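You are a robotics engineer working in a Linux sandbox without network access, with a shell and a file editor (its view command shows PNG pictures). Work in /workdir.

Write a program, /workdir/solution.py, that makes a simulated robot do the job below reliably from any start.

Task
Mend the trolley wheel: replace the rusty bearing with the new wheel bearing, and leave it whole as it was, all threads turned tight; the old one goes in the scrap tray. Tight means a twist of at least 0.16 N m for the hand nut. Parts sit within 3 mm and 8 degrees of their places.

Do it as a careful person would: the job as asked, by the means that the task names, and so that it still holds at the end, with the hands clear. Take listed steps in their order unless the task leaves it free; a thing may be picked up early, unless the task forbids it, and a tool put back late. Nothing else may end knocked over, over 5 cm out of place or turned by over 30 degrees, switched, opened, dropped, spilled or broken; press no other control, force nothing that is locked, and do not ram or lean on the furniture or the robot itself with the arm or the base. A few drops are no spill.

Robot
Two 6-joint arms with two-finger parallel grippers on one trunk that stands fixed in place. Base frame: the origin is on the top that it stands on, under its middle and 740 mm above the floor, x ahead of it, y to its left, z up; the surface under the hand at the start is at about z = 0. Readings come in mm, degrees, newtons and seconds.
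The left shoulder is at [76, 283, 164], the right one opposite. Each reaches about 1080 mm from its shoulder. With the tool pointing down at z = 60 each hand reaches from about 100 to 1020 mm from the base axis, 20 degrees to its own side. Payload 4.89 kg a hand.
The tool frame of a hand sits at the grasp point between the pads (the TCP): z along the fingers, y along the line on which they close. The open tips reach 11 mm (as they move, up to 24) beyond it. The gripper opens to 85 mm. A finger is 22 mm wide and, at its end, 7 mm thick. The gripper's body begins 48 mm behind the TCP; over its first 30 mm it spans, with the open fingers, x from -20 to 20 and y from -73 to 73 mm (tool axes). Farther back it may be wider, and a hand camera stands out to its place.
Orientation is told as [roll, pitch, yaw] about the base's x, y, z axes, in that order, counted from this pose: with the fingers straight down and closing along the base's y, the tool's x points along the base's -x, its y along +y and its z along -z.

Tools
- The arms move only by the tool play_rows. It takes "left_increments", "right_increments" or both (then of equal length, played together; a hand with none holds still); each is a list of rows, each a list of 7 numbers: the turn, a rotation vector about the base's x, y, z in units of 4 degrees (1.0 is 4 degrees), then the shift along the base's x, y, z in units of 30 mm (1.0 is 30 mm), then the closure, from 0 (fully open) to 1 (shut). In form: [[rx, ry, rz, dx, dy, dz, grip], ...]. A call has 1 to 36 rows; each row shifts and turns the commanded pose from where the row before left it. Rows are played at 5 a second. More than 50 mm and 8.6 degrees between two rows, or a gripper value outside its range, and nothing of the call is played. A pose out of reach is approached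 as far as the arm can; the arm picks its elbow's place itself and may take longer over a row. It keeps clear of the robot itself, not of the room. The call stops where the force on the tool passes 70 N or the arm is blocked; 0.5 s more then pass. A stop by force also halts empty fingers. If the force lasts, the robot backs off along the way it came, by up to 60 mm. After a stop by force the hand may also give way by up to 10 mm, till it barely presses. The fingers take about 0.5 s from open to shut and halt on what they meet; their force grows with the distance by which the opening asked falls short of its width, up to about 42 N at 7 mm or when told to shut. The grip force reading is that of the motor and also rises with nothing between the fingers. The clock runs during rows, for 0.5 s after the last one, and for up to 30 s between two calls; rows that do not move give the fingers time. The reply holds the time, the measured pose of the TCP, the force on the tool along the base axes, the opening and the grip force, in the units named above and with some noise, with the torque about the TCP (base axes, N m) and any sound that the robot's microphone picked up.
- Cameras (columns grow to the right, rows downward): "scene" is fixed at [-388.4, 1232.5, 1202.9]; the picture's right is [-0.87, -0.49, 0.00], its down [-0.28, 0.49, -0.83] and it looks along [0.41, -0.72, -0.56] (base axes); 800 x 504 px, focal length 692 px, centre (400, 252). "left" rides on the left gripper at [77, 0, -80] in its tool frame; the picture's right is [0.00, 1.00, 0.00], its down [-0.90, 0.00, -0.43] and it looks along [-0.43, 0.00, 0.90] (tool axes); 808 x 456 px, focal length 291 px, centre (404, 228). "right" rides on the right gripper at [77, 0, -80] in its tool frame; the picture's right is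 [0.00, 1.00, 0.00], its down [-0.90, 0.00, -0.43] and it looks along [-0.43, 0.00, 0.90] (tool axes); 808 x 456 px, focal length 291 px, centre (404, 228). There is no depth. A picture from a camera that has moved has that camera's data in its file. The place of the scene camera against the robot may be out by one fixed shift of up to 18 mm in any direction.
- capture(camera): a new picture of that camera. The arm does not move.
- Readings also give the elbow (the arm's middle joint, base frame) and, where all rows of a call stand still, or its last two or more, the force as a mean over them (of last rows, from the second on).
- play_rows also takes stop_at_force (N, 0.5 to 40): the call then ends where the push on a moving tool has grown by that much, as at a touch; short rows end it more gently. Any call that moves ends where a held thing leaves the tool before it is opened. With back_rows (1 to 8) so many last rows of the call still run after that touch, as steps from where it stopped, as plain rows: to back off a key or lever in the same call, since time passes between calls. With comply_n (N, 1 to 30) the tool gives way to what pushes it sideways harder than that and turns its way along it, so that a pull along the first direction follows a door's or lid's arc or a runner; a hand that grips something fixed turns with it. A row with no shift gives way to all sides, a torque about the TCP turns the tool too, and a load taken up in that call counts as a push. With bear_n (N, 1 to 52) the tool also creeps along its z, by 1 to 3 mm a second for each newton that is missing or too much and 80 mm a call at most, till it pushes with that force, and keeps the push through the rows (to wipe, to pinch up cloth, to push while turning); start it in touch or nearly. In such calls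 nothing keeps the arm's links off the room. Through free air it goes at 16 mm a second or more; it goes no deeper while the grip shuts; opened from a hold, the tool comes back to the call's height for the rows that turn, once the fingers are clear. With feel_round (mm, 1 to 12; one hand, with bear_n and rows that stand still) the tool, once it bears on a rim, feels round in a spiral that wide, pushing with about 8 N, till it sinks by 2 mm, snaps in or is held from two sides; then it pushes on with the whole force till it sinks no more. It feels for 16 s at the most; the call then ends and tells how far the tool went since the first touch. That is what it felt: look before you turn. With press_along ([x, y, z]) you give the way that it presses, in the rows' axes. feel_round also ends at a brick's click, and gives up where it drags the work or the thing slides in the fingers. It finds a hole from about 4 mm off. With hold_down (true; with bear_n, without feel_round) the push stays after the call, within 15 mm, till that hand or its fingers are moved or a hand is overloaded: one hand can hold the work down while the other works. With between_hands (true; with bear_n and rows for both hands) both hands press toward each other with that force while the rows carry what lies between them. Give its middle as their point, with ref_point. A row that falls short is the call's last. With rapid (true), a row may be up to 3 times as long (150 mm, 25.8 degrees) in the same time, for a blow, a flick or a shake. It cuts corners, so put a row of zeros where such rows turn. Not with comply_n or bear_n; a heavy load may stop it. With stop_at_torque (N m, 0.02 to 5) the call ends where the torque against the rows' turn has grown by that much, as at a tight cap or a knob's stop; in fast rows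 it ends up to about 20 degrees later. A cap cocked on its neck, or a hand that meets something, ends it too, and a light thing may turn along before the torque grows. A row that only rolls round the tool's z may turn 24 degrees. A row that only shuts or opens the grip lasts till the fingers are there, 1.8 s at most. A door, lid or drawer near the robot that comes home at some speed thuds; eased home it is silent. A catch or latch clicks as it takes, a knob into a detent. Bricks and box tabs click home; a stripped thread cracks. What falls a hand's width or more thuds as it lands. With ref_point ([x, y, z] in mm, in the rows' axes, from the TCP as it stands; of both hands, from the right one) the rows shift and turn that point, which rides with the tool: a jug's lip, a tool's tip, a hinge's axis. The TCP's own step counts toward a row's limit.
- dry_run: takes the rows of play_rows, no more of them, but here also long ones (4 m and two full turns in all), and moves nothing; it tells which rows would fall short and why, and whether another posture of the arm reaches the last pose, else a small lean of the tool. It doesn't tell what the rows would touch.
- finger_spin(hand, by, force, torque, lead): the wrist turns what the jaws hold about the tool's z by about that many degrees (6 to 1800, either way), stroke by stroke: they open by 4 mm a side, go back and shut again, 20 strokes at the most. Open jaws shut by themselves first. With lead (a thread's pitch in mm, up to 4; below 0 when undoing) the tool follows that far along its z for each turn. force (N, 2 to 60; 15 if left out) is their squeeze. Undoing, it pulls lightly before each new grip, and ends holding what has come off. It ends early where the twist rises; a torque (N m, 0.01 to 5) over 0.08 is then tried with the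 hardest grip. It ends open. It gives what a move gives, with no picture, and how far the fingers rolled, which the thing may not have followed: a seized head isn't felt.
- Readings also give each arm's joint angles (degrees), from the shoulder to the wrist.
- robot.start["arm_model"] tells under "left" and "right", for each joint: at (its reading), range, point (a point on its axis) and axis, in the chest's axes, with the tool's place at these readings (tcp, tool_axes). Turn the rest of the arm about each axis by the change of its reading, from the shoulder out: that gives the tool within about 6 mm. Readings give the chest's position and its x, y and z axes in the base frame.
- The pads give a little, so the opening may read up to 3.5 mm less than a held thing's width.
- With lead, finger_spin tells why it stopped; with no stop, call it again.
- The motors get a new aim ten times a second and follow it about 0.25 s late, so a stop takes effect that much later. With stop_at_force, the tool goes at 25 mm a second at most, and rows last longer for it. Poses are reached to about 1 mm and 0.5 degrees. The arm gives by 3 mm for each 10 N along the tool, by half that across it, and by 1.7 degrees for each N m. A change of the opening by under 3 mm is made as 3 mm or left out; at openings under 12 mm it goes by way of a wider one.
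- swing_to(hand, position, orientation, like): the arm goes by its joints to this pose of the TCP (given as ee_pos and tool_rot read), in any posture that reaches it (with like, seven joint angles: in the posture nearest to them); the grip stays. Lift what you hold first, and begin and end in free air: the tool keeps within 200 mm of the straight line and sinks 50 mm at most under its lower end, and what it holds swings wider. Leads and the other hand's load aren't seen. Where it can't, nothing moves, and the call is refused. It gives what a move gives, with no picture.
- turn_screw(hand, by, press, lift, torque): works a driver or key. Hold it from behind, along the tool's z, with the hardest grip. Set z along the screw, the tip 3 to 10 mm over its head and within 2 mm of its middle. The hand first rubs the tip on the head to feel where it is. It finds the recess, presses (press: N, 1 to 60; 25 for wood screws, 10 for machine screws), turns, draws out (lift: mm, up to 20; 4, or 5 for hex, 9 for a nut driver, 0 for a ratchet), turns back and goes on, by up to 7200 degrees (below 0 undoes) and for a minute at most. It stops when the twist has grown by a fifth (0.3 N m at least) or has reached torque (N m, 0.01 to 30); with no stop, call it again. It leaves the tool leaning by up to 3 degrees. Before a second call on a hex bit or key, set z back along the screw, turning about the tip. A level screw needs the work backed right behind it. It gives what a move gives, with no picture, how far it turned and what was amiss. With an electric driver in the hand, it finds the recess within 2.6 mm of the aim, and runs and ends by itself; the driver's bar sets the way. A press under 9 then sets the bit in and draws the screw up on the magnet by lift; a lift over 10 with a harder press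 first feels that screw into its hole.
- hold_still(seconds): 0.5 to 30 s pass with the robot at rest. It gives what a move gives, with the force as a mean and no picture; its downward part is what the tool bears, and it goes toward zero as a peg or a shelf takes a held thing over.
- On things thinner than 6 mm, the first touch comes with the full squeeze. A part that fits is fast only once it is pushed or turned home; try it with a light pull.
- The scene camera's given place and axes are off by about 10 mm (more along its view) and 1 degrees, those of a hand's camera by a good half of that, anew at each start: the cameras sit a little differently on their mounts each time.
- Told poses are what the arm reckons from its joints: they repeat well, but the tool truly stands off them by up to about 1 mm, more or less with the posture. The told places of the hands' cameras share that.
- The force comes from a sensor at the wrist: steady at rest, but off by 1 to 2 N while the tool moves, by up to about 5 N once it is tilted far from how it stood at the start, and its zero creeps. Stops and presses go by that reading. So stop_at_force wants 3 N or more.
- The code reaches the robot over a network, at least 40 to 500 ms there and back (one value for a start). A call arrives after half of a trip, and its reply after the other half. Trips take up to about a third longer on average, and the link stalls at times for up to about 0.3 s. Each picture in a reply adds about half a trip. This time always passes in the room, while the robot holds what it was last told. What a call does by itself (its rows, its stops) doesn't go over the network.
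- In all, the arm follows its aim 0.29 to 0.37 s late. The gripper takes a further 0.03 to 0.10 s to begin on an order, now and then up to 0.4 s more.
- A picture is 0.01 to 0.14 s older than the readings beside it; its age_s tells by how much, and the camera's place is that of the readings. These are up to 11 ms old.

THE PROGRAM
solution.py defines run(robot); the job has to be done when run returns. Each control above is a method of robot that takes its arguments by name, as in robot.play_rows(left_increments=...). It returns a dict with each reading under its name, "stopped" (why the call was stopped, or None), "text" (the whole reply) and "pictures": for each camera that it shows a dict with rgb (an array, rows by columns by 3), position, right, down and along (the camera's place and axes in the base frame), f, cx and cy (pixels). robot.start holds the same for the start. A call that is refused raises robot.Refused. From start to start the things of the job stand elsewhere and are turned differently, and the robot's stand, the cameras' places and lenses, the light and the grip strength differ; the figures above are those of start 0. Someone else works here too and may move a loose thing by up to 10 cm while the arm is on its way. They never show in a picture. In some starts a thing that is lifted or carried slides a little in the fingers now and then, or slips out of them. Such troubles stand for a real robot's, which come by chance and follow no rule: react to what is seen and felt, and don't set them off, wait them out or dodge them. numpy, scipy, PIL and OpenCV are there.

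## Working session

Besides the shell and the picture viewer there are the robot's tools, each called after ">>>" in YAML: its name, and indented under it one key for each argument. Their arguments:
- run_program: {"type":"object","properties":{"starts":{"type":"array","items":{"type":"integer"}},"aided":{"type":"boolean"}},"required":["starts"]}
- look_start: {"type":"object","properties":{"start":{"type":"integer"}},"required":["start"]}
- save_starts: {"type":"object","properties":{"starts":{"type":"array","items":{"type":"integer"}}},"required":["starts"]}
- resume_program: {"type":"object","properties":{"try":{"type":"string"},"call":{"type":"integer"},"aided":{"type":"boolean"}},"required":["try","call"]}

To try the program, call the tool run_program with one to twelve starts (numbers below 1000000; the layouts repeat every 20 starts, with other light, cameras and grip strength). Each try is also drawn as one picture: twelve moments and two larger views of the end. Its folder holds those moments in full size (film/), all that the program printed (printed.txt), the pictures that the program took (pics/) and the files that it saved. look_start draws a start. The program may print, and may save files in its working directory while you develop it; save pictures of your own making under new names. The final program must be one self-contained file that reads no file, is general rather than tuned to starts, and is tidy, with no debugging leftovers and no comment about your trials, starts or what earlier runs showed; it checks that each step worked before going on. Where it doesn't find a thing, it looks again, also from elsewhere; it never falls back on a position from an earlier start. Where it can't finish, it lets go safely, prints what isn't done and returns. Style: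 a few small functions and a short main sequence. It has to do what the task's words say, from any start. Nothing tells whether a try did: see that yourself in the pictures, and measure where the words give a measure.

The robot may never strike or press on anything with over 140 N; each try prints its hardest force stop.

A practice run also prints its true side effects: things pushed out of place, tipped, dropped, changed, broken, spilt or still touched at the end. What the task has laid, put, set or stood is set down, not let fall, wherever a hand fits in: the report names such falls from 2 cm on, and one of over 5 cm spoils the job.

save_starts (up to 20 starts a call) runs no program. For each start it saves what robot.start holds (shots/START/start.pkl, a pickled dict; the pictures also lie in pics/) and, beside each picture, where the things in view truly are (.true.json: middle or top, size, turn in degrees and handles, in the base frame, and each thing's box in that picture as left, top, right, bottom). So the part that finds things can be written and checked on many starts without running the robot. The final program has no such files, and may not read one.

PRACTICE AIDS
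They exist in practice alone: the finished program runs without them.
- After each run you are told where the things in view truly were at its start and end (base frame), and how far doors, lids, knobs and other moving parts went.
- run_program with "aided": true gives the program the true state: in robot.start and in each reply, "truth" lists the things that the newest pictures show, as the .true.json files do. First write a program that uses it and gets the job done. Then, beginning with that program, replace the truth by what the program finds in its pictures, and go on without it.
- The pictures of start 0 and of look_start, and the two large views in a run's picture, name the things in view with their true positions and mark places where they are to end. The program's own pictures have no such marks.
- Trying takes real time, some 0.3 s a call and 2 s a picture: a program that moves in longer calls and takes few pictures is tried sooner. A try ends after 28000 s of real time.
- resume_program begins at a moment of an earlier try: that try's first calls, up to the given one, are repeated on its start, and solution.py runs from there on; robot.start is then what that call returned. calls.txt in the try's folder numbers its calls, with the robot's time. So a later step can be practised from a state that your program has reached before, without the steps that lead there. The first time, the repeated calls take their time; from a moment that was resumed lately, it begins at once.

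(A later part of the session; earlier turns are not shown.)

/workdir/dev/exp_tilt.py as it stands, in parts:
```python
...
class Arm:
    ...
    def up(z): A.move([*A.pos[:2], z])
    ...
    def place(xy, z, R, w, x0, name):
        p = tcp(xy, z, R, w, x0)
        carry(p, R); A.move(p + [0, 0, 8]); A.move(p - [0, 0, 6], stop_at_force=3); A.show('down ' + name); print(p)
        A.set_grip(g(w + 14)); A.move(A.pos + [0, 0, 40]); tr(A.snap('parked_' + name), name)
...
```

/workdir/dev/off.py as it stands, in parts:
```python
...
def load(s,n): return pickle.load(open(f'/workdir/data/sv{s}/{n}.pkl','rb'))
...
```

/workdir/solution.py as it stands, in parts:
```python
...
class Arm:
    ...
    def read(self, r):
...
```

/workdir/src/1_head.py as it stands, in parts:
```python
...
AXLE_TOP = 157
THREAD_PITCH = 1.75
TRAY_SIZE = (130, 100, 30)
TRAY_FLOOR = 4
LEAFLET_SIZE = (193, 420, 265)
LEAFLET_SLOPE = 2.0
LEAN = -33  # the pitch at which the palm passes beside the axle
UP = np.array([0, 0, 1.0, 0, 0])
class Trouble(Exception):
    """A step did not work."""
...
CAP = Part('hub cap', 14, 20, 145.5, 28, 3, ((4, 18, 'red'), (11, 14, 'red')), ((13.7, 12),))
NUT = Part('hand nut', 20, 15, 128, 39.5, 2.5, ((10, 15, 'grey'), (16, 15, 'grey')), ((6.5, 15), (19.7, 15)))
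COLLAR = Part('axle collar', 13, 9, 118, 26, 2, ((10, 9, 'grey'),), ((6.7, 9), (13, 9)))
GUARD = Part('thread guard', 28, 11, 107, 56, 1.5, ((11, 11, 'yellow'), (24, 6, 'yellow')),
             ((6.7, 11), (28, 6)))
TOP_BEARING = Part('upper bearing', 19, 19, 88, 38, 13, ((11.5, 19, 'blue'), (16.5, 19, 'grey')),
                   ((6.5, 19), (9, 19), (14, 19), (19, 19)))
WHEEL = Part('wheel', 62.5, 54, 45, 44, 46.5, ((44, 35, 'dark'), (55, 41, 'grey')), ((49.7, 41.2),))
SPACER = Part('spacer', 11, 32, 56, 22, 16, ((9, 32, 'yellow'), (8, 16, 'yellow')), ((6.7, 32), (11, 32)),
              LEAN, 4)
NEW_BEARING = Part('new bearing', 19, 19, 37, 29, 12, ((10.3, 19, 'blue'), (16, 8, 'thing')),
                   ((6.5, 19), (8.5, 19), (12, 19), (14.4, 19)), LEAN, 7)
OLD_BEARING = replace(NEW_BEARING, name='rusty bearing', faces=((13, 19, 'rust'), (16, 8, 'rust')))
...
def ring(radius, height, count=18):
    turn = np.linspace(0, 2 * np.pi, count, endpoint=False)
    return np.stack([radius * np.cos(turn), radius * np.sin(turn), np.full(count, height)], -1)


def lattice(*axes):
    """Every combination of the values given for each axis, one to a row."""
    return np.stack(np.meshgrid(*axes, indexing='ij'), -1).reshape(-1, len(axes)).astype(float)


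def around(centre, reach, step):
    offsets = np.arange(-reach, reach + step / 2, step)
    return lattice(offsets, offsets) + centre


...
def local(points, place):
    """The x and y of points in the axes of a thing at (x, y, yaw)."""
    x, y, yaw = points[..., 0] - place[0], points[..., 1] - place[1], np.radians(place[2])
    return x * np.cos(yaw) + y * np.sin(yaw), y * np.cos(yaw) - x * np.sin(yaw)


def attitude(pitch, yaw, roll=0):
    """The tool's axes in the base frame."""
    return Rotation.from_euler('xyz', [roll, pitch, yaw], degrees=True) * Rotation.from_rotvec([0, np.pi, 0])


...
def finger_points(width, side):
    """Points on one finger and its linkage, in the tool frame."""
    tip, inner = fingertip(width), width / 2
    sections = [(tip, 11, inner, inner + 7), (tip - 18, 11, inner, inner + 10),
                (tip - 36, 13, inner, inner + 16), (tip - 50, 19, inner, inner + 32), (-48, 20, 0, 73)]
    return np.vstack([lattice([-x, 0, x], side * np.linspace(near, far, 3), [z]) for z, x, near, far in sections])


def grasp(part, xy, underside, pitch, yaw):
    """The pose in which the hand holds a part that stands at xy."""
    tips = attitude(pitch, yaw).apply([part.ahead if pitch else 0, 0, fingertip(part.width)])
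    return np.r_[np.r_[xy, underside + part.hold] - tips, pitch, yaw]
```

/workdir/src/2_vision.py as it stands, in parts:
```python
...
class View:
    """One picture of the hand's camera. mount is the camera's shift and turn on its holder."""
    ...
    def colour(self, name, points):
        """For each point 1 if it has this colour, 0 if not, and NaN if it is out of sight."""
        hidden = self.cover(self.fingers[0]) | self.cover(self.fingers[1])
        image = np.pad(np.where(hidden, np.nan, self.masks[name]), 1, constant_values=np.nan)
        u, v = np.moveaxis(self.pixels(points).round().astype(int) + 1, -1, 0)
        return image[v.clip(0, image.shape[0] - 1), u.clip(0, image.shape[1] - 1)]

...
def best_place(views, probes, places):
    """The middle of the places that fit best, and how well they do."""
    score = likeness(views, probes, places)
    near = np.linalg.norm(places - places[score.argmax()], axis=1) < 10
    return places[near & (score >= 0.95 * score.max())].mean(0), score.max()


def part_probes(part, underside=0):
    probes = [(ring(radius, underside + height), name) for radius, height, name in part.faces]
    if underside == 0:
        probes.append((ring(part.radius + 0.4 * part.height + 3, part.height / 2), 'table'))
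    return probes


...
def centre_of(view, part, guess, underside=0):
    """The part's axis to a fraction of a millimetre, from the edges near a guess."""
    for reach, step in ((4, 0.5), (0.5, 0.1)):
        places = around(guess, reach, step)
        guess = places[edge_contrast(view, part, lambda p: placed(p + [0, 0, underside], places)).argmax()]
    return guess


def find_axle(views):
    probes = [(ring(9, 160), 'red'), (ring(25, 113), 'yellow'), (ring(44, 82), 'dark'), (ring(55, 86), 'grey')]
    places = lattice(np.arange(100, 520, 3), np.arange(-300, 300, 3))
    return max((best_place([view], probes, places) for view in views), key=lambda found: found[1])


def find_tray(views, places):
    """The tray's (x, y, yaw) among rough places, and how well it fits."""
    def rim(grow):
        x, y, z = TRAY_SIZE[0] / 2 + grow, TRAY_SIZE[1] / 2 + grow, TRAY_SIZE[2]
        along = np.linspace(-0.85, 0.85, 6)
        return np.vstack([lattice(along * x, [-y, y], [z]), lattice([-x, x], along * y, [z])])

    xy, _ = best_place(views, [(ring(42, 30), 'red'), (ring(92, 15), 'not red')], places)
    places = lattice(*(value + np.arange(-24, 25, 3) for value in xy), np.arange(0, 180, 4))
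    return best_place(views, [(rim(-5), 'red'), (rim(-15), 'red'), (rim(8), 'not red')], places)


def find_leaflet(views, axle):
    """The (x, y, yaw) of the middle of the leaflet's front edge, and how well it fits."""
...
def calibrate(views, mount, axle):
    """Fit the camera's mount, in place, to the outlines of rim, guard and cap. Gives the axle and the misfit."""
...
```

View /tmp/a.png

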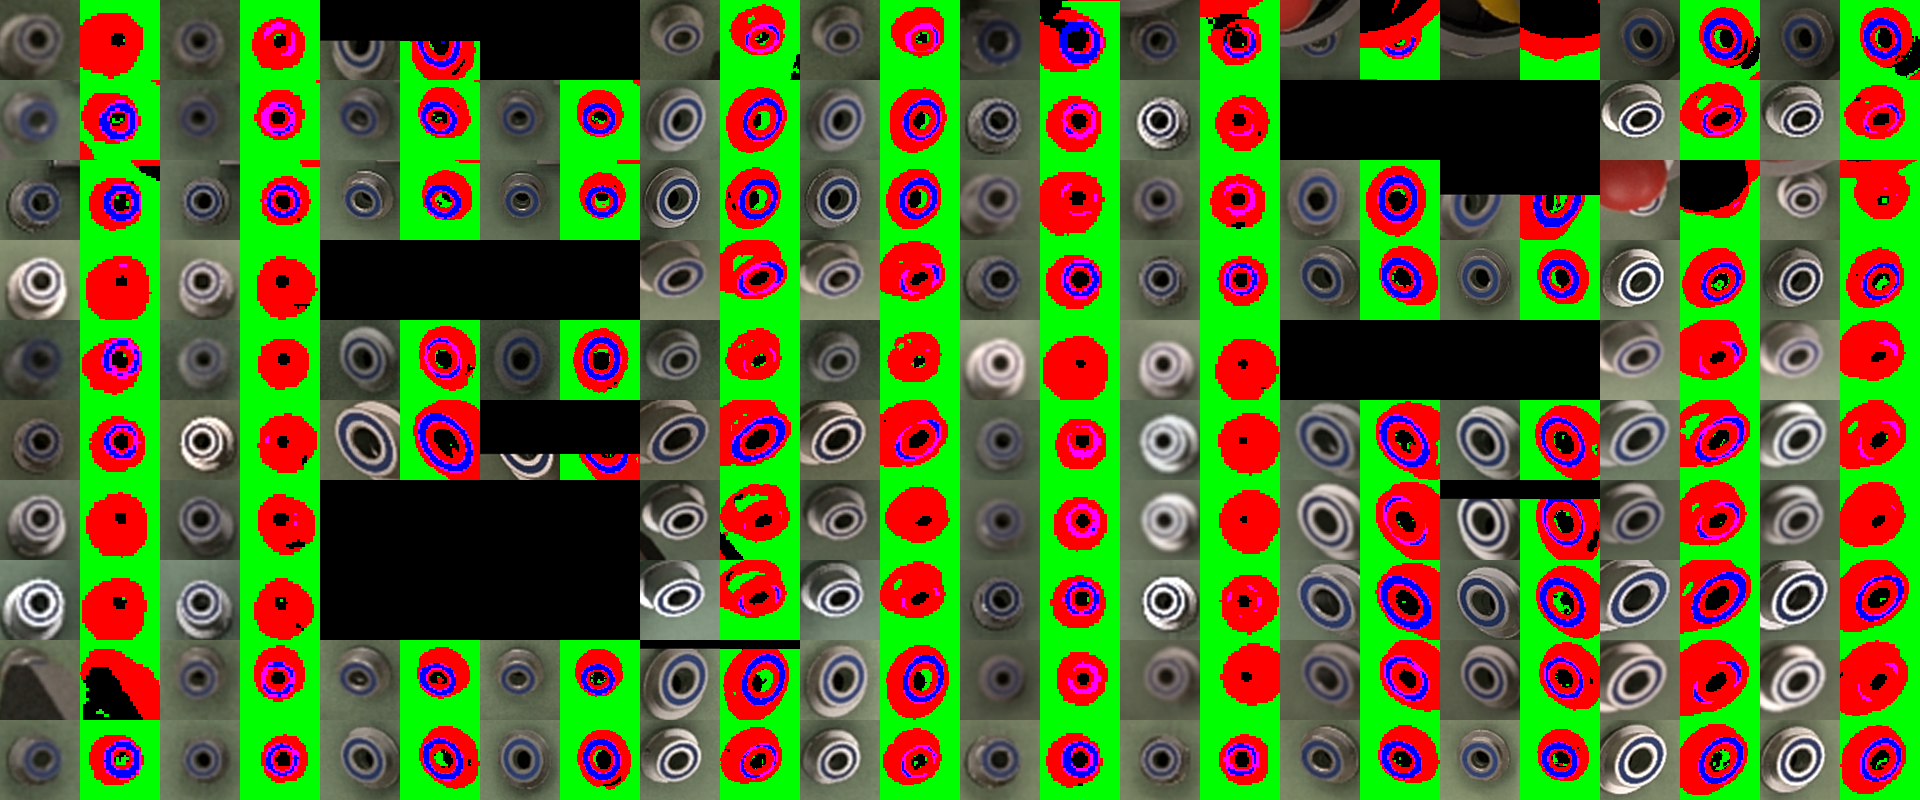

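```bash
cd /workdir; cut -c1-170 runs/013_start0/printed.txt | grep -v '^    ' | head -70; cut -c1-170 runs/015_start0/printed.txt | head -50; sed -n '/^def run/,$p' runs/015_start0/solution.py
```

```text
at spacer t 317.2 [254.   73.2  94.4] [-0.1, -32.9, 89.9] F [ 0.9  0.6 -1.4] Tz 0.05 w 35.6  
closed t 319.4 [254.   73.2  94.5] [-0.1, -32.9, 89.9] F [ 0.4  1.1 -0.3] Tz 0.03 w 22.0  
lift t 321.5 [254.5  72.5 100.2] [-0.1, -32.9, 89.9] F [ 0.3  1.9 -3. ] Tz 0.0 w 22.0  
lift t 324.4 [253.4  72.3 164. ] [-0.2, -32.9, 89.9] F [ 2.9  2.5 -3.5] Tz -0.04 w 22.0  
lift t 326.9 [253.5  72.1 215.4] [0.0, -32.9, 89.9] F [ 0.8  0.9 -2.5] Tz 0.02 w 22.0  
down spacer t 335.7 [ 440.6 -279.6   38.3] [-0.1, -33.3, 89.9] F [ 0.9  0.  -0.9] Tz 0.04 w 22.0 STOP 
[ 440.         -279.84538114   38.50487131]
at rusty t 348.3 [253.9  75.1  71.1] [0.3, -33.0, 89.8] F [ 0.6  1.  -0.8] Tz 0.02 w 44.0  
closed t 350.6 [254.1  75.1  71.3] [0.2, -33.1, 90.3] F [ 0.7  0.8 -0.9] Tz 0.01 w 28.8  
lift t 352.7 [254.8  75.4  77.6] [0.3, -33.0, 90.3] F [ 0.6  0.9 -2.7] Tz 0.01 w 28.8  
lift t 355.6 [253.8  74.9 141.4] [0.3, -33.0, 90.3] F [ 1.4  0.6 -3. ] Tz 0.04 w 28.8  
lift t 358.7 [253.5  75.  216.1] [0.2, -33.0, 90.3] F [ 0.5  0.3 -2.7] Tz 0.01 w 28.8  
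down rusty t 369.5 [ 279.1 -173.6   38.5] [0.0, -33.0, -63.1] F [ 0.  -0.1  3.4] Tz 0.09 w 28.8 STOP 
[ 278.80273476 -173.72501365   38.69717421]
at wheel bearing t 387.6 [114.8  18.2  34.4] [-0.2, -33.0, 140.3] F [-0.4  1.3 -0.5] Tz 0.04 w 44.0  
closed t 390.6 [114.8  18.1  34.4] [-0.2, -33.0, 140.2] F [-0.7  1.4 -0.8] Tz 0.04 w 28.8  
over wheel bearing t 399.3 [253.9  74.6 199.1] [-0.1, -33.1, 89.9] F [ 0.4  1.1 -2.1] Tz 0.01 w 28.8  
in t 402.1 [254.2  75.  174.5] [-0.1, -33.1, 89.9] F [ 0.4  1.  -2.1] Tz 0.0 w 28.8  
down t 407.5 [254.   75.7  71.7] [-0.2, -33.1, 89.9] F [ 1.4  1.1 -0.6] Tz 0.07 w 28.8 STOP 
   >> stopped in row 3 (right hand): the force on the tool changed by as much as was asked; the commanded pose now lies on the row's line, as far along as the tool got
[254.          74.95741818  71.69717421]
at spacer t 420.3 [ 440.7 -279.5   38.3] [-0.1, -32.9, 90.1] F [ 0.5  0.7 -1.2] Tz 0.02 w 35.6  
closed t 422.6 [ 440.6 -279.5   38.5] [-0.1, -32.8, 90.1] F [ 0.8  0.4 -0.8] Tz 0.05 w 22.0  
over spacer t 431.9 [256.2  72.1 202.8] [0.1, -33.2, 89.9] F [ 0.7  0.9 -1.8] Tz 0.04 w 22.0  
in t 434.7 [255.2  72.3 178.4] [0.1, -33.2, 89.9] F [ 0.5  1.  -1.5] Tz 0.03 w 22.0  
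down t 439.4 [255.1  72.9  94.6] [0.1, -33.3, 90.0] F [ 0.2  1.2 -0.2] Tz 0.04 w 22.0 STOP 
   >> stopped in row 3 (right hand): the force on the tool changed by as much as was asked; the commanded pose now lies on the row's line, as far along as the tool got
[255.5         72.15461886  94.50487131]
at spoked t 452.1 [ 300.3 -349.6   67.7] [0.0, 0.0, 0.2] F [-0.1  0.3 -0.4] Tz 0.01 w 58.1  
closed t 454.3 [ 300.2 -349.6   67.8] [0.1, 0.0, 0.2] F [-0.4 -0.6  0.6] Tz 0.01 w 44.0  
down t 470.8 [254.4  82.1 113.1] [-0.1, -0.1, -0.3] F [ 0.5  0.  -2.3] Tz 0.01 w 44.0 STOP 
   >> stopped in row 4 (right hand): the force on the tool changed by as much as was asked; the commanded pose now lies on the row's line, as far along as the tool got
[254.          82.         113.08175742]
at guard t 482.2 [341.  -39.6  21.2] [-0.1, 0.0, 0.2] F [-0.1 -0.1  0.1] Tz 0.01 w 70.4  
closed t 484.4 [341.1 -39.5  21.3] [-0.1, 0.0, 0.2] F [0.6 0.  0.5] Tz 0.01 w 56.1  
over guard t 492.7 [256.5  82.1 186. ] [-0.1, 0.0, -0.3] F [0.2 0.4 0.1] Tz 0.02 w 56.1  
in t 495.2 [255.9  81.9 176. ] [-0.1, 0.0, -0.3] F [-0.8  0.2  0.4] Tz 0.0 w 56.1 STOP 
down t 496.6 [255.5  82.1 175.4] [-0.1, 0.0, -0.2] F [-1.6 -0.2 -0.3] Tz 0.01 w 56.1 STOP 
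   >> stopped in row 1 (right hand): the force on the tool changed by as much as was asked; the commanded pose now lies on the row's line, as far along as the tool got
[256.          82.         128.41502622]
at collar t 508.6 [130.  -89.8  26.3] [0.0, 0.3, 0.3] F [0.  0.2 0.3] Tz 0.01 w 40.0  
closed t 510.8 [130.  -89.8  26.5] [0.0, 0.3, 0.3] F [0.1 0.1 0.7] Tz 0.0 w 26.0  
over collar t 519.5 [254.   84.7 190.3] [0.0, -0.1, 0.2] F [ 0.4  0.2 -0.3] Tz 0.01 w 26.0  
in t 521.9 [254.5  84.5 182. ] [0.0, -0.1, 0.2] F [ 0.2 -0.1  1.5] Tz 0.01 w 26.0 STOP 
down t 523.3 [254.5  84.6 182. ] [0.0, -0.1, 0.2] F [0.6 0.3 1.2] Tz 0.01 w 26.0 STOP 
   >> stopped in row 1 (right hand): the force on the tool changed by as much as was asked; the commanded pose now lies on the row's line, as far along as the tool got
[254.          84.5        143.50877125]
at nut t 534.9 [180.4 -40.2  24. ] [0.1, -0.1, -0.2] F [0.  0.4 0.4] Tz 0.01 w 53.9  
closed t 537.2 [180.4 -40.3  24.1] [0.2, -0.1, -0.2] F [0.  0.2 0.5] Tz 0.01 w 38.7  
over nut t 545.4 [254.   81.7 189.2] [-0.2, 0.0, 0.2] F [ 0.7  0.1 -1.4] Tz 0.02 w 38.7  
down t 547.8 [254.4  81.9 162.3] [-0.2, 0.0, 0.2] F [0.4 0.2 0.6] Tz 0.01 w 38.7 STOP 
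turned t 625.4 [254.4  82.  153.4] [0.0, 0.0, -113.3] F [ 0.8  1.1 -6.2] Tz 0.01 w 38.7  
     hand nut [254.0, 82.0, 136.0] -39.0 0
turned t 638.3 [254.5  81.5 156.7] [0.1, -0.1, 97.6] F [ 0.  -0.1 -0.5] Tz -0.12 w 39.6 STOP 
   >> stopped in row 14 (right hand): the torque grew by the amount asked; the commanded pose is now the measured one
     hand nut [254.0, 82.0, 135.0] -163.0 0
step t 641.3 [254.5  81.5 156.7] [0.0, -0.1, 96.8] F [-0.7 -0.7  4.3] Tz 0.12 w 39.6  
step t 642.6 [254.4  81.5 156.7] [0.0, -0.2, 95.0] F [-0.1 -0.9  4.4] Tz 0.14 w 39.6  
step t 643.8 [254.4  81.5 156.7] [-0.1, -0.2, 92.9] F [-0.8 -1.3  4.5] Tz 0.17 w 39.6  
step t 645.1 [254.4  81.5 156.7] [-0.1, -0.2, 91.0] F [-0.4 -1.3  4.4] Tz 0.19 w 39.6  
step t 646.5 [254.4  81.6 156.6] [-0.1, -0.1, 88.9] F [-0.6 -0.8  4.5] Tz 0.07 w 39.2  
step t 647.8 [254.4  81.8 156.5] [-0.1, -0.2, 86.9] F [-0.2  0.4  4.3] Tz 0.07 w 39.2  
step t 649.0 [254.4  82.  156.4] [-0.1, -0.2, 85.2] F [-0.4 -0.6  4.1] Tz 0.2 w 38.7  
step t 650.3 [254.4  82.  156.4] [-0.2, -0.2, 82.9] F [ 0.1 -0.9  4.2] Tz 0.22 w 38.7  
step t 651.6 [254.4  82.  156.5] [-0.2, -0.3, 81.2] F [-0.5 -0.9  4.5] Tz 0.24 w 38.7  
step t 652.9 [254.4  81.9 156.5] [-0.1, -0.4, 79.1] F [-1.6  1.9  4. ] Tz 0.26 w 38.7  
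step t 654.2 [254.4  81.9 156.4] [-0.1, -0.3, 77.0] F [ 0.1 -1.3  4.7] Tz 0.29 w 38.7  
step t 655.5 [254.4  81.9 156.4] [0.0, -0.3, 75.3] F [-0.2 -1.7  4.4] Tz 0.29 w 38.7  
step t 656.8 [254.4  81.9 156.4] [0.0, -0.3, 73.3] F [ 0.1 -1.2  5.2] Tz 0.3 w 38.7  
step t 658.0 [254.5  81.9 156.4] [0.0, -0.3, 71.3] F [ 0.1 -0.9  4.4] Tz 0.29 w 38.7  
     hand nut [254.0, 82.0, 135.0] 176.0 0
['right hand out of reach, approached as far as the arm can: row 6 (row 6: the arm would meet the other arm; short by 4.0 mm and 0.0 degrees)']
Traceback (most recent call last):
  File "solution.py", line 91, in run
    A.move([139.4, 120.6, 230], V); A.move([139.4, 120.6, 26]); A.set_grip(g(18)); A.move([139.4, 120.6, 230]); A.move([254, 82, 230]); A.move([254, 82, 188])
                                                                                   ~~~~~~^^^^^^^^^^^^^^^^^^^^^
  File "solution.py", line 39, in move
    print([l for l in r['text'].splitlines() if 'reach' in l]); raise SystemError('reach')
                                                                ^^^^^^^^^^^^^^^^^^^^^^^^^^
SystemError: reach
def run(robot):
    A = Arm(robot, 'right')
    AX = np.array([254., 82.]); V = rot()
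    A.grip = g(52)
    q7 = lambda: A.last['right_joint angles'][6]
    def roll(deg, dz=0.0, step=23.5):
        n = int(np.ceil(abs(deg) / step))
        return [[0, 0, deg / n / 4, 0, 0, dz / n / 30, A.grip]] * n
    for i in range(4):
        A.set_grip(g(30))
        r = A.play(roll(-336, -1.75 * 336 / 360, 10), stop_at_torque=0.08); A.show('turned'); extra(r)
        tr(A.snap('nut%d' % i), 'nut')
        if r['stopped']: break
        A.grip = g(52); A.play([[0,0,0,0,0,0,A.grip]] + roll(336))
    for i in range(14):
        if q7() > 165: break
        r = A.play(roll(-2)); A.show('step'); extra(r)
        if A.torque[2] > 0.5: break
    tr(A.snap('nut_t'), 'nut')
    A.set_grip(g(54)); A.move([254, 82, 230]); A.play(roll(q7() - 54))
    A.grip = g(42)
    A.move([139.4, 120.6, 230], V); A.move([139.4, 120.6, 26]); A.set_grip(g(18)); A.move([139.4, 120.6, 230]); A.move([254, 82, 230]); A.move([254, 82, 188])
    for i in range(20):
        r = A.play([[0, 0, 0, 0, 0, -1.2 / 30, A.grip]]); A.show('cap'); extra(r)
        if A.force[2] > 25: break
    tr(A.snap('cap'), 'cap')
    for i in range(3):
        r = A.play([[0, 0, 0, 0, 0, 3 / 30, A.grip]]); A.show('cap up'); extra(r)
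```

```bash
cd /workdir && python3 - <<'E'
s=open('src/2_vision.py').read()
s=s.replace('''def part_probes(part, underside=0):
    probes = [(ring(radius, underside + height), name) for radius, height, name in part.faces]
''','''def part_probes(part, underside=0, far=False):
    """The colours of a standing part. From far off a bearing's seal is too thin to show its blue."""
    probes = [(ring(radius, underside + height), 'thing' if far and name == 'blue' else name)
              for radius, height, name in part.faces]
''')
s=s.replace('''def find_tray(''','''def find_bracket(views, axle):
    """The (x, y, yaw) of the bracket under the axle, from its two clamps."""
    probes = [(lattice([-6, 6], [-84, -76, 76, 84], [20]), 'thing'), (lattice([-30, 30], [-85, 85], [10]), 'table')]
    return best_place(views, probes, lattice(axle[:1], axle[1:], np.arange(-90, 90, 3)))[0]


def find_tray(''')
open('src/2_vision.py','w').write(s)
E
cat > src/3_hand.py <<'E'

# Moving

def steps(route, stride=40):
    """The poses along a route, near enough to one another for rows."""
    poses = []
    for start, end in zip(route, route[1:]):
        count = max(np.linalg.norm((end - start)[:3]) / stride, np.linalg.norm((end - start)[3:]) / 7.5, 1)
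        poses.extend(np.linspace(start, end, int(np.ceil(count)) + 1)[1:])
    return poses


class Hand:
    """The right hand and its camera."""

    def __init__(self, robot):
        self.robot = robot
        self.opening = 85
        self.mount = np.zeros(6)
        self.level = np.zeros(3)  # what the readings give for the table's height
        self.note(robot.start)

    def note(self, reply):
        roll, pitch, yaw = reply['right_tool_rot']
        pan, self.wrist = reply['right_joint angles'][0], reply['right_joint angles'][6]
        yaw += 360 * round((pan - self.wrist - yaw) / 360)
        self.pose = np.r_[reply['right_ee_pos'] - self.level, pitch, yaw]
        self.turn = attitude(pitch, yaw, roll)
        self.width = reply['right_gripper_width']
        self.twist = abs(reply['right_torque'][2])
        self.text = reply['text']

    def play(self, rows, **options):
        """Play rows of turn (degrees) and shift (mm). True if they were stopped short."""
        rows = [[*map(float, np.divide(row, [4, 4, 4, 30, 30, 30])), 1 - self.opening / 85] for row in rows]
        for first in range(0, len(rows), 36):
            reply = self.robot.play_rows(right_increments=rows[first:first + 36], **options)
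            self.note(reply)
            if reply['stopped']:
                return True
        return False

    def rows(self, poses):
        turns = [self.turn] + [attitude(*pose[3:]) for pose in poses]
        shifts = np.diff([self.pose] + list(poses), axis=0)[:, :3]
        return [np.r_[(b * a.inv()).as_rotvec(degrees=True), shift] for a, b, shift in zip(turns, turns[1:], shifts)]

    def can_reach(self, route):
        poses = [pose for a, b in zip([self.pose] + route, route) for pose in np.linspace(a, b, 6)[1:]]
        rows = [[*map(float, row / [4, 4, 4, 30, 30, 30]), 1 - self.opening / 85] for row in self.rows(poses)]
        try:
            return 'every row is in reach' in self.robot.dry_run(right_increments=rows)['text']
        except self.robot.Refused:
            return False

    def feel_to(self, pose, force):
        """Go slowly toward a pose. True if a push of this force ended the move."""
        return self.play(self.rows(steps([self.pose, pose])), stop_at_force=force)

    def move(self, pose):
        if self.play(self.rows(steps([self.pose, pose], 30))) or np.linalg.norm(self.pose - pose) > 6:
            raise Trouble('the hand was stopped on its way')

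    def roll(self, degrees, rise=0.0, stride=23.5, **options):
        count = int(abs(degrees) // stride) + 1
        return self.play([np.array([0, 0, degrees, 0, 0, rise]) / count] * count, **options)

    def open_to(self, width):
        self.opening = float(np.clip(width, 0, 85))
        self.play([np.zeros(6)])

    def holds(self, part):
        return self.opening < part.width and -4.5 < self.width - part.width < 2.5

    def close_on(self, part):
        self.open_to(part.width - 10)
        if not self.holds(part):
            raise Trouble(f'the fingers did not get the {part.name}')

    def look(self):
        picture = dict(self.robot.capture(camera='right')['pictures']['right'])
        picture['position'] = picture['position'] - self.level
        fingers = [self.turn.apply(finger_points(self.width, side)) + self.pose[:3] for side in (-1, 1)]
        return View(picture, fingers, self.mount)


def arm_points(pose, width, shoulder):
    """Points of fingers, gripper, camera and wrist in the base frame, and the radius round each."""
    fingers = np.vstack([finger_points(width, side) for side in (-1, 1)])
    body = np.vstack([lattice([-30, 0, 30], [-35, 0, 35], [-88, -120, -150]),
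                      lattice([45, 65, 85], [-15, 15], [-80, -105]), lattice([-12, 12], [-63, -30, 0, 30, 63], [-62])])
    turn = attitude(*pose[3:])
    along = turn.apply([0, 0, 1])
    wrist = pose[:3] - 242 * along
    out = wrist[:2] - shoulder
    pan = np.arctan2(out[1], out[0]) - np.arcsin(min(1, 133 / np.linalg.norm(out)))
    across = np.array([-np.sin(pan), np.cos(pan), 0])
    link = np.cross(along, across)
    inner = wrist - 100 * link / np.linalg.norm(link)
    housings = [wrist + 60 * along, wrist, inner, inner - 65 * across, inner - 130 * across]
    return (np.vstack([turn.apply(np.vstack([fingers, body])) + pose[:3], housings]),
            np.repeat([0, 12, 50], [len(fingers), len(body), len(housings)]))


class Bench:
    """What stands where."""

    def __init__(self, views, axle):
        self.axle = axle
        self.bracket = find_bracket(views, axle)
        self.leaflet, fit = find_leaflet(views, axle)
        if fit < 0.3:
            self.leaflet = None
        self.tray = None
        self.stack = [OLD_BEARING, SPACER, WHEEL, TOP_BEARING, GUARD, COLLAR, NUT, CAP]
        self.lying = {}
        columns = np.arange(-60, 760, 4), np.arange(-600, 400, 4)
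        self.cells = lattice(*columns)
        bare = sum(view.colour('table', np.c_[self.cells, np.zeros(len(self.cells))]) == 1 for view in views) > 0
        bare = cv2.medianBlur(bare.reshape(len(columns[0]), -1).astype(np.uint8), 3)
        self.room = 4 * cv2.distanceTransform(np.pad(bare, 1), cv2.DIST_L2, 5)[1:-1, 1:-1].ravel()
        self.far_edge = self.cells[self.room > 8, 0].max() + 8

    def height(self, points, margin, but=None):
        """The top of whatever is within margin of each point; but is a lying part, or the stack, to leave out."""
        def box(place, x, y):
            along, across = local(points, place)
            return np.maximum(abs(along) - x, abs(across) - y)

        discs = [(xy, part.radius, part.height) for part, xy in self.lying.items() if part is not but]
        if but is not self.stack:
            discs += [(self.axle, part.radius, part.seat + part.height) for part in self.stack]
            discs += [(self.axle, 28, 37), (self.axle, 12, AXLE_TOP)]
        tops = [top * (np.linalg.norm(points[:, :2] - xy, axis=1) < radius + margin) for xy, radius, top in discs]
        tops.append(32 * (np.minimum(box(self.bracket, 42, 62), box(self.bracket, 16, 95)) < margin))
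        tops.append(700 * (points[:, 0] + margin > self.far_edge))
        if self.tray is not None:
            wall = box(self.tray, TRAY_SIZE[0] / 2 - 3, TRAY_SIZE[1] / 2 - 3)
            tops.append(np.where(abs(wall) < margin + 3, TRAY_SIZE[2], TRAY_FLOOR * (wall < 0)))
        if self.leaflet is not None:
            depth, across = local(points, self.leaflet)
            slope = ((depth + margin + 5) * LEAFLET_SLOPE).clip(0, LEAFLET_SIZE[2])
            tops.append(slope * (abs(across) < LEAFLET_SIZE[1] / 2 + 10 + margin) * (depth < LEAFLET_SIZE[0] + margin))
        return np.max(tops, 0)

    def free_spots(self, part):
        """Spots on the bare table for a part, the roomiest and nearest first."""
        room = self.room.copy()
        for other, xy in self.lying.items():
            if other is not part:
                spare = 25 if other.pitch or other is WHEEL else 0
                room = np.minimum(room, np.linalg.norm(self.cells - xy, axis=1) - other.radius - spare)
        room = np.minimum(room, np.linalg.norm(self.cells - self.axle, axis=1) - 90)
        along, across = local(self.cells, self.tray)
        room = np.minimum(room, np.hypot((abs(along) - TRAY_SIZE[0] / 2).clip(0),
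                                         (abs(across) - TRAY_SIZE[1] / 2).clip(0)))
        room -= part.radius
        score = np.where(room > 15, np.minimum(room, 55) - 0.06 * np.linalg.norm(self.cells - self.axle, axis=1), -1e3)
        while score.max() > -1e3:
            spot = self.cells[score.argmax()]
            score[np.linalg.norm(self.cells - spot, axis=1) < 25] = -1e3
            yield spot

E
cat > src/4_job.py <<'E'

# Handling

class Job:
    """The hand at the bench."""

    def __init__(self, robot):
        self.robot = robot
        self.hand = Hand(robot)
        self.bench = None
        self.load = None  # the part in the fingers
        self.shoulders = [np.array(robot.start['arm_model'][side]['point'][0][:2]) for side in ('right', 'left')]

    def headroom(self, pose, width, margin, but=None):
        """How far hand and load are above whatever is within margin of them."""
        points, radii = arm_points(pose, width, self.shoulders[0])
        if self.load and but is None:
            middle = pose[:3] - grasp(self.load, [0, 0], 0, self.load_pitch, pose[4])[:3]
            points = np.vstack([points, ring(self.load.radius, 0) + middle])
            radii = np.pad(radii, (0, len(points) - len(radii)))
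        return (points[:, 2] - radii - self.bench.height(points, radii + margin, but)).min()

    def grasps(self, part, xy, underside, pitches, but):
        """The poses for holding a part at xy in which the open hand is clear, the best first."""
        ranked = []
        for rank, pitch in enumerate(pitches):
            for yaw in range(-165, 226, 15):
                pose = grasp(part, xy, underside, pitch, yaw)
                wrist = (pose[:3] - attitude(pitch, yaw).apply([0, 0, 242]))[:2]
                clear = sum(self.headroom(pose, part.width + 14, margin, but) > 0 for margin in (4, 12, 24))
                if clear and np.linalg.norm(wrist - self.shoulders[0]) > 250:
                    ranked.append((400 * rank - 100 * clear + abs(yaw - (90 if pitch else 0)), pose))
        return [pose for _, pose in sorted(ranked, key=lambda entry: entry[0])]

    def route(self, goal, beyond):
        """A way up, across and down to the goal from which the hand can also go on beyond it, or None."""
        start, middle = self.hand.pose, np.r_[self.shoulders[0] + [300, 300], 0]
        for via in ([], [np.r_[middle, start[3:]], np.r_[middle, goal[3:]]]):
            flat = [pose * (1 - UP) for pose in (start, *via, goal)]
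            height = max(15 - self.headroom(pose, max(self.hand.width, self.hand.opening), 25) for pose in steps(flat))
            if not via and np.linalg.norm(flat[0] - flat[1]) < 8:
                height = 0
            route = [pose + max(height, start[2], goal[2]) * UP for pose in flat] + [goal]
            if self.hand.can_reach(route + [beyond]):
                return route
        return None

    def go(self, goals, above=0):
        """Bring the hand so far above the first of the goals that it can reach. Gives that goal, or None."""
        for goal in goals:
            route = self.route(goal + above * UP, goal)
            if route:
                for pose in route:
                    if np.linalg.norm(pose - self.hand.pose) > 1.5:
                        self.hand.move(pose)
                return goal
        return None

    def survey(self):
        """Pictures of the whole table from high up."""
        views = []
        self.hand.open_to(85)
        self.hand.move(np.r_[self.hand.pose[:2], 420, self.hand.pose[3:]])
        for x, y, pitch in ((380, -280, 0), (350, -280, 25), (300, 0, 25), (380, 120, 0)):
            self.hand.move(np.array([x, y, 420, pitch, 0]))
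            views.append(self.hand.look())
        return views

    def get_bearings(self):
        """Find the axle, set the camera right by looking at the wheel from several sides, and map the table."""
        views = self.survey()
        axle, fit = find_axle(views)
        if fit < 0.35:
            raise Trouble('the wheel is not to be seen')
        close = []
        for offset in ((0, 0, 270, 0, 0), (0, 0, 200, 0, 0), (0, -90, 210, 0, 0), (0, -30, 210, LEAN, 75),
                       (0, 0, 200, 0, 160), (0, 0, 270, 0, 160)):
            pose = np.r_[axle, 0, 0, 0] + offset
            if self.hand.can_reach([pose]):
                self.hand.move(pose)
                close.append(self.hand.look())
        foot, misfit = calibrate(close, self.hand.mount, axle)
        if misfit > 1 or len(close) < 4:
            raise Trouble('the wheel does not look as it should')
        self.hand.level[2] = foot[2]
        for view in views + close:
            view.picture['position'] = view.picture['position'] - self.hand.level
        self.bench = Bench(views + close, foot[:2])
        if not self.spot_tray(views, self.bench.cells[::4]):
            raise Trouble('the scrap tray is not to be seen')
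        if not self.spot_part(NEW_BEARING, views + close, self.bench.cells, far=True):
            self.search(NEW_BEARING)

    def spot_tray(self, views, places):
        tray, fit = find_tray(views, places)
        if fit > 0.5:
            self.bench.tray = tray
        return fit > 0.5

    def spot_part(self, part, views, places, far=False):
        """Note where the part stands, if one of the views shows it at one of the places."""
        others = [(xy, other.radius) for other, xy in self.bench.lying.items() if other is not part]
        for xy, radius in others + [(self.bench.axle, 40)]:
            places = places[np.linalg.norm(places - xy, axis=1) > radius]
        probes = part_probes(part, far=far)
        (xy, fit), view = max(((best_place([view], probes, places), view) for view in views), key=lambda f: f[0][1])
        if fit > 0.55:
            self.bench.lying[part] = xy if far else centre_of(view, part, xy)
        return fit > 0.55

    def search(self, part):
        if not self.spot_part(part, self.survey(), self.bench.cells, far=True):
            raise Trouble(f'the {part.name} is not to be seen')

    def take(self, part, pose):
        """Close the fingers on the part in this pose, coming down from above."""
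        self.hand.move(pose + 22 * UP)
        if self.hand.feel_to(pose, 4) and self.hand.pose[2] > pose[2] + 2.5:
            raise Trouble(f'something is in the way of the fingers at the {part.name}')
        self.hand.close_on(part)
        self.load, self.load_pitch = part, pose[3]

    def let_go(self):
        self.hand.open_to(self.load.width + 14)
        self.load = None

    def pick_up(self, part, pitches):
        """Look at a part on the table, wherever it is by now, and grip it. False if no such pitch gets at it."""
        for _ in range(5):
            self.hand.open_to(part.width + 14)
            expected = self.bench.lying[part]
            pose = self.go(self.grasps(part, expected, 0, pitches, part), above=65)
            if pose is None:
                return False
            if not self.spot_part(part, [self.hand.look()], around(expected, 120, 2)):
                self.search(part)
            elif np.linalg.norm(self.bench.lying[part] - expected) < 5:
                self.take(part, grasp(part, self.bench.lying[part], 0, *pose[3:]))
                del self.bench.lying[part]
                self.hand.move(self.hand.pose + 15 * UP)
                return True
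        raise Trouble(f'the {part.name} is not where it was seen')

    def lower(self, pose):
        """Lower the load till it stands, near this pose, and let go. False if it met something higher up."""
        self.hand.feel_to(pose - 12 * UP, 3)
        if not self.hand.holds(self.load):
            raise Trouble(f'the {self.load.name} has left the fingers')
        if self.hand.pose[2] > pose[2] + 8:
            return False
        self.let_go()
        self.hand.move(self.hand.pose + 65 * UP)
        return True

    def park(self):
        """Stand the load on a free spot of the table."""
        part = self.load
        for spot in self.bench.free_spots(part):
            if min(np.linalg.norm(spot - self.shoulders, axis=1)) < 330 or np.linalg.norm(spot) < 150:
                continue
            pose = self.go(self.grasps(part, spot, 0, [self.load_pitch], part)[:4], above=20)
            if pose is not None and self.lower(pose):
                self.bench.lying[part] = spot
                if not self.spot_part(part, [self.hand.look()], around(spot, 30, 2)):
                    raise Trouble(f'the {part.name} does not stand where it was put')
                return
        raise Trouble(f'there is no room for the {part.name}')

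    def scrap(self):
        """Set the load down in the middle of the tray."""
        for _ in range(4):
            expected = self.bench.tray
            pose = self.go(self.grasps(self.load, expected[:2], TRAY_FLOOR, [self.load_pitch], self.load), above=110)
            if pose is None:
                raise Trouble('the scrap tray is out of reach')
            self.spot_tray([self.hand.look()], around(expected[:2], 130, 8))
            if np.linalg.norm((self.bench.tray - expected)[:2]) < 8:
                self.hand.move(pose + 35 * UP)
                if self.lower(pose):
                    self.hand.look()
                    return
        raise Trouble('the scrap tray is not where it was seen')

    def over_axle(self, part, above):
        pose = self.go(self.grasps(part, self.bench.axle, part.seat, [part.pitch], self.bench.stack), above)
        if pose is None:
            raise Trouble('the axle is out of reach')
        return pose

    def regrip_nut(self, pose, wrist):
        """Open, turn the wrist joint back to this angle and grip the nut again at the pose's place."""
        self.hand.open_to(NUT.width + 12)
        self.hand.roll(self.hand.wrist - wrist)
        self.hand.move(np.r_[pose[:4], self.hand.pose[4]])
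        self.hand.close_on(NUT)

    def unscrew(self, pose):
        """Turn the nut, stroke by stroke, till a light pull lifts it."""
        rise = THREAD_PITCH * 2 * STROKE / 360
        for stroke in range(14):
            self.regrip_nut(pose + min(stroke * rise, 11) * UP, STROKE)
            self.hand.roll(2 * STROKE, rise)
            if not self.hand.feel_to(self.hand.pose + 7 * UP, 4):
                return
        raise Trouble('the hand nut does not come off')

    def tighten(self, pose):
        """Run the nut down till the twist rises, then turn on in small steps till it is tight."""
        top, turned, small_steps = self.hand.pose[2] - pose[2], 0, 0
        while self.hand.twist < TIGHT:
            if turned > 12 * 360:
                raise Trouble('the hand nut does not get tight')
            if self.hand.wrist > STROKE - 10:
                self.regrip_nut(pose + max(0, top - THREAD_PITCH * turned / 360) * UP, -STROKE)
            before, small_steps = self.hand.wrist, small_steps - 1
            if small_steps > 0:
                self.hand.roll(-2.5)
            elif self.hand.roll(before - STROKE, THREAD_PITCH * (before - STROKE) / 360, 10, stop_at_torque=0.08):
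                small_steps, self.hand.twist = 20, 0
            turned += self.hand.wrist - before
        if top - THREAD_PITCH * turned / 360 > 5:
            raise Trouble('the hand nut binds before it is down')

    def take_off(self, part):
        """Draw the top part off the axle."""
        self.hand.open_to(part.width + 14)
        pose = self.over_axle(part, 22)
        self.take(part, pose)
        if part is NUT:
            self.unscrew(pose)
        clear = np.r_[pose[:2], pose[2] + AXLE_TOP + 10 - part.seat, self.hand.pose[3:]]
        if self.hand.feel_to(clear, 20 if part is CAP else 14):
            raise Trouble(f'the {part.name} does not come off the axle')
        self.bench.stack.remove(part)

    def put_on(self, part):
        """Lower the load down the axle to its seat, fasten it and let go."""
        pose = self.over_axle(part, AXLE_TOP + 7 - part.seat)
        self.hand.look()
        seat = pose[2] + (12 if part is NUT else 0)
        for _ in range(4):
            self.hand.feel_to(np.r_[self.hand.pose[:2], seat - 8, pose[3:]], 16 if part is CAP else 6)
            if self.hand.pose[2] < seat + 3:
                break
            self.hand.play([np.zeros(6)] * 5, bear_n=8, feel_round=4, press_along=[0, 0, -1])
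        else:
            raise Trouble(f'the {part.name} does not go down the axle')
        if part is NUT:
            self.tighten(pose)
        self.let_go()
        self.bench.stack.append(part)
        self.hand.move(self.hand.pose + 60 * UP)
        self.hand.look()

    def fetch(self, part):
        """Grip a lying part as it is to go on the axle, first moving it if it is hemmed in."""
        if not self.pick_up(part, [part.pitch]):
            if not self.pick_up(part, [0, LEAN]):
                raise Trouble(f'the {part.name} is out of reach')
            self.park()
            if not self.pick_up(part, [part.pitch]):
                raise Trouble(f'the {part.name} is out of reach')


def park_left_arm(robot):
    shift = (np.array([330, 480, 620]) - robot.start['left_ee_pos']) / 30 / 14
    robot.play_rows(left_increments=[[0, 0, 0, *map(float, shift), 0]] * 14)


def run(robot):
    job = Job(robot)
    outer = [CAP, NUT, COLLAR, GUARD, TOP_BEARING, WHEEL, SPACER]
    try:
        park_left_arm(robot)
        job.get_bearings()
        for part in outer:
            job.take_off(part)
            job.park()
        job.take_off(OLD_BEARING)
        job.scrap()
        for part in [NEW_BEARING] + outer[::-1]:
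            job.fetch(part)
            job.put_on(part)
        print('The wheel is mended.')
    except Trouble as trouble:
        print('Not done:', trouble)
E
sed -i 's/^LEAN = -33 .*/&\nSTROKE = 166  # the wrist joint turns the nut from this far on one side to as far on the other\nTIGHT = 0.24  # N m, well above the least twist that counts/' src/1_head.py
cat > dev/hook.py <<'E'


# ---- development hook
import pickle as _pk, re as _re
np.set_printoptions(precision=1, suppress=True, linewidth=200)
_S = {'n': 0, 'depth': 0}
def _wrap(cls, name, after=None):
    f = getattr(cls, name)
    def g(self, *a, **k):
        hand = self if isinstance(self, Hand) else self.hand
        tag = name + '(' + ','.join(x.name if isinstance(x, Part) else str(x) for x in a if isinstance(x, (Part, int, float, np.ndarray)) and np.size(x) < 6) + ')'
        big = name in ('take_off', 'put_on', 'fetch', 'scrap', 'park', 'search', 'recover')
        if big: print('==', tag, 't', _S.get('t'), 'call', _S['n'])
        _S['tag'] = tag if big else _S.get('tag')
        try: r = f(self, *a, **k)
        except Trouble as e:
            if big or name in ('move',): print('  !!', tag, e, hand.pose, hand.width)
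            raise
        if after: print('  ', tag, '->', r if not isinstance(r, View) else '', after(self, hand, a))
        return r
    setattr(cls, name, g)
class _Rob:
    def __init__(s, r): s.r = r; s.start = r.start; s.Refused = r.Refused
    def __getattr__(s, n):
        def call(**k):
            _S['n'] += 1
            r = getattr(s.r, n)(**k); _S['last'] = r
            if 'time' in r: _S['t'] = r['time']; _S['read'] = r
            if n != 'dry_run':
                for l in r['text'].splitlines():
                    if not l.startswith(('time', 'left_', 'right_', 'chest', 'right joints allow', 'left joints allow')) and 'as much as was asked' not in l and n != 'capture': print('      >>', _S['n'], l[:230])
            elif 'every row' not in r['text']: print('      dry:', r['text'][:150].replace('\n', ' '))
            return r
        return call
_look = Hand.look
def _l(self):
    v = _look(self); t = _S['last'].get('truth'); _S['truth'] = t
    _pk.dump({'pic': {k: x for k, x in v.picture.items() if k != 'rgb'}, 'fingers': v.fingers, 'mount': v.mount.copy(), 'truth': t, 'pose': self.pose, 'turn': self.turn.as_matrix(), 'width': self.width, 'tag': _S.get('tag'), 'level': self.level.copy()}, open('v%04d.pkl' % _S['n'], 'wb'))
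    if t and self.opening < self.width - 3:
        o = min((o for o in t if 'tilt' in o), key=lambda o: np.linalg.norm(o['centre'] - self.pose[:3]))
        print('      held', _S['n'], o['name'], 'in tool', self.turn.inv().apply(np.array(o['centre']) + _S.get('off', 0) - self.pose[:3]), 'tilt', o['tilt'])
    return v
Hand.look = _l
def _near(job, hand, a):
    if a[0] not in job.bench.lying: return ''
    xy = job.bench.lying[a[0]]
    if not _S.get('truth'): return xy
    o = min((o for o in _S['truth'] if 'tilt' in o), key=lambda o: np.linalg.norm(o['centre'][:2] - xy))
    return xy, o['name'], 'err', xy - o['centre'][:2] - _S.get('off', np.zeros(3))[:2], o['tilt']
def _gb(job, hand, a):
    b = job.bench
    if _S.get('truth'):
        _S['off'] = np.r_[b.axle - [o for o in _S['truth'] if o['name'] == 'hub cap'][0]['centre'][:2], 0]
    return b.axle, _S.get('off'), 'level', hand.level[2].round(2), 'mount', hand.mount, 'bracket', b.bracket, 'tray', b.tray, 'leaf', b.leaflet, 'edge', b.far_edge
_st = lambda j, h, a: '%s w %s F %s' % (h.pose, h.width, _S['read']['right_ft_force'])
for _n in ('take_off', 'put_on', 'fetch', 'scrap', 'park', 'search', 'recover'):
    if hasattr(Job, _n): _wrap(Job, _n)
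_wrap(Job, 'get_bearings', _gb); _wrap(Job, 'spot_part', _near); _wrap(Job, 'spot_tray', lambda j, h, a: j.bench.tray)
_wrap(Hand, 'feel_to', _st); _wrap(Hand, 'close_on', _st); _wrap(Hand, 'move')
_wrap(Hand, 'roll', lambda j, h, a: 'z %.1f q %.0f T %.2f w %.1f Fz %.1f' % (h.pose[2], h.wrist, h.twist, h.width, _S['read']['right_ft_force'][2]))
_run = run
def run(robot):
    _run(_Rob(robot)); print('end t', _S.get('t'), 'calls', _S['n'])
E
cat > dev/build.sh <<'E'
#!/bin/sh
cd /workdir
cat src/[0-9]_*.py > solution.py
[ "$1" = clean ] || cat dev/hook.py >> solution.py
python3 -m py_compile solution.py && wc -l solution.py
E
chmod +x dev/build.sh; dev/build.sh
```

```text
786 solution.py
```

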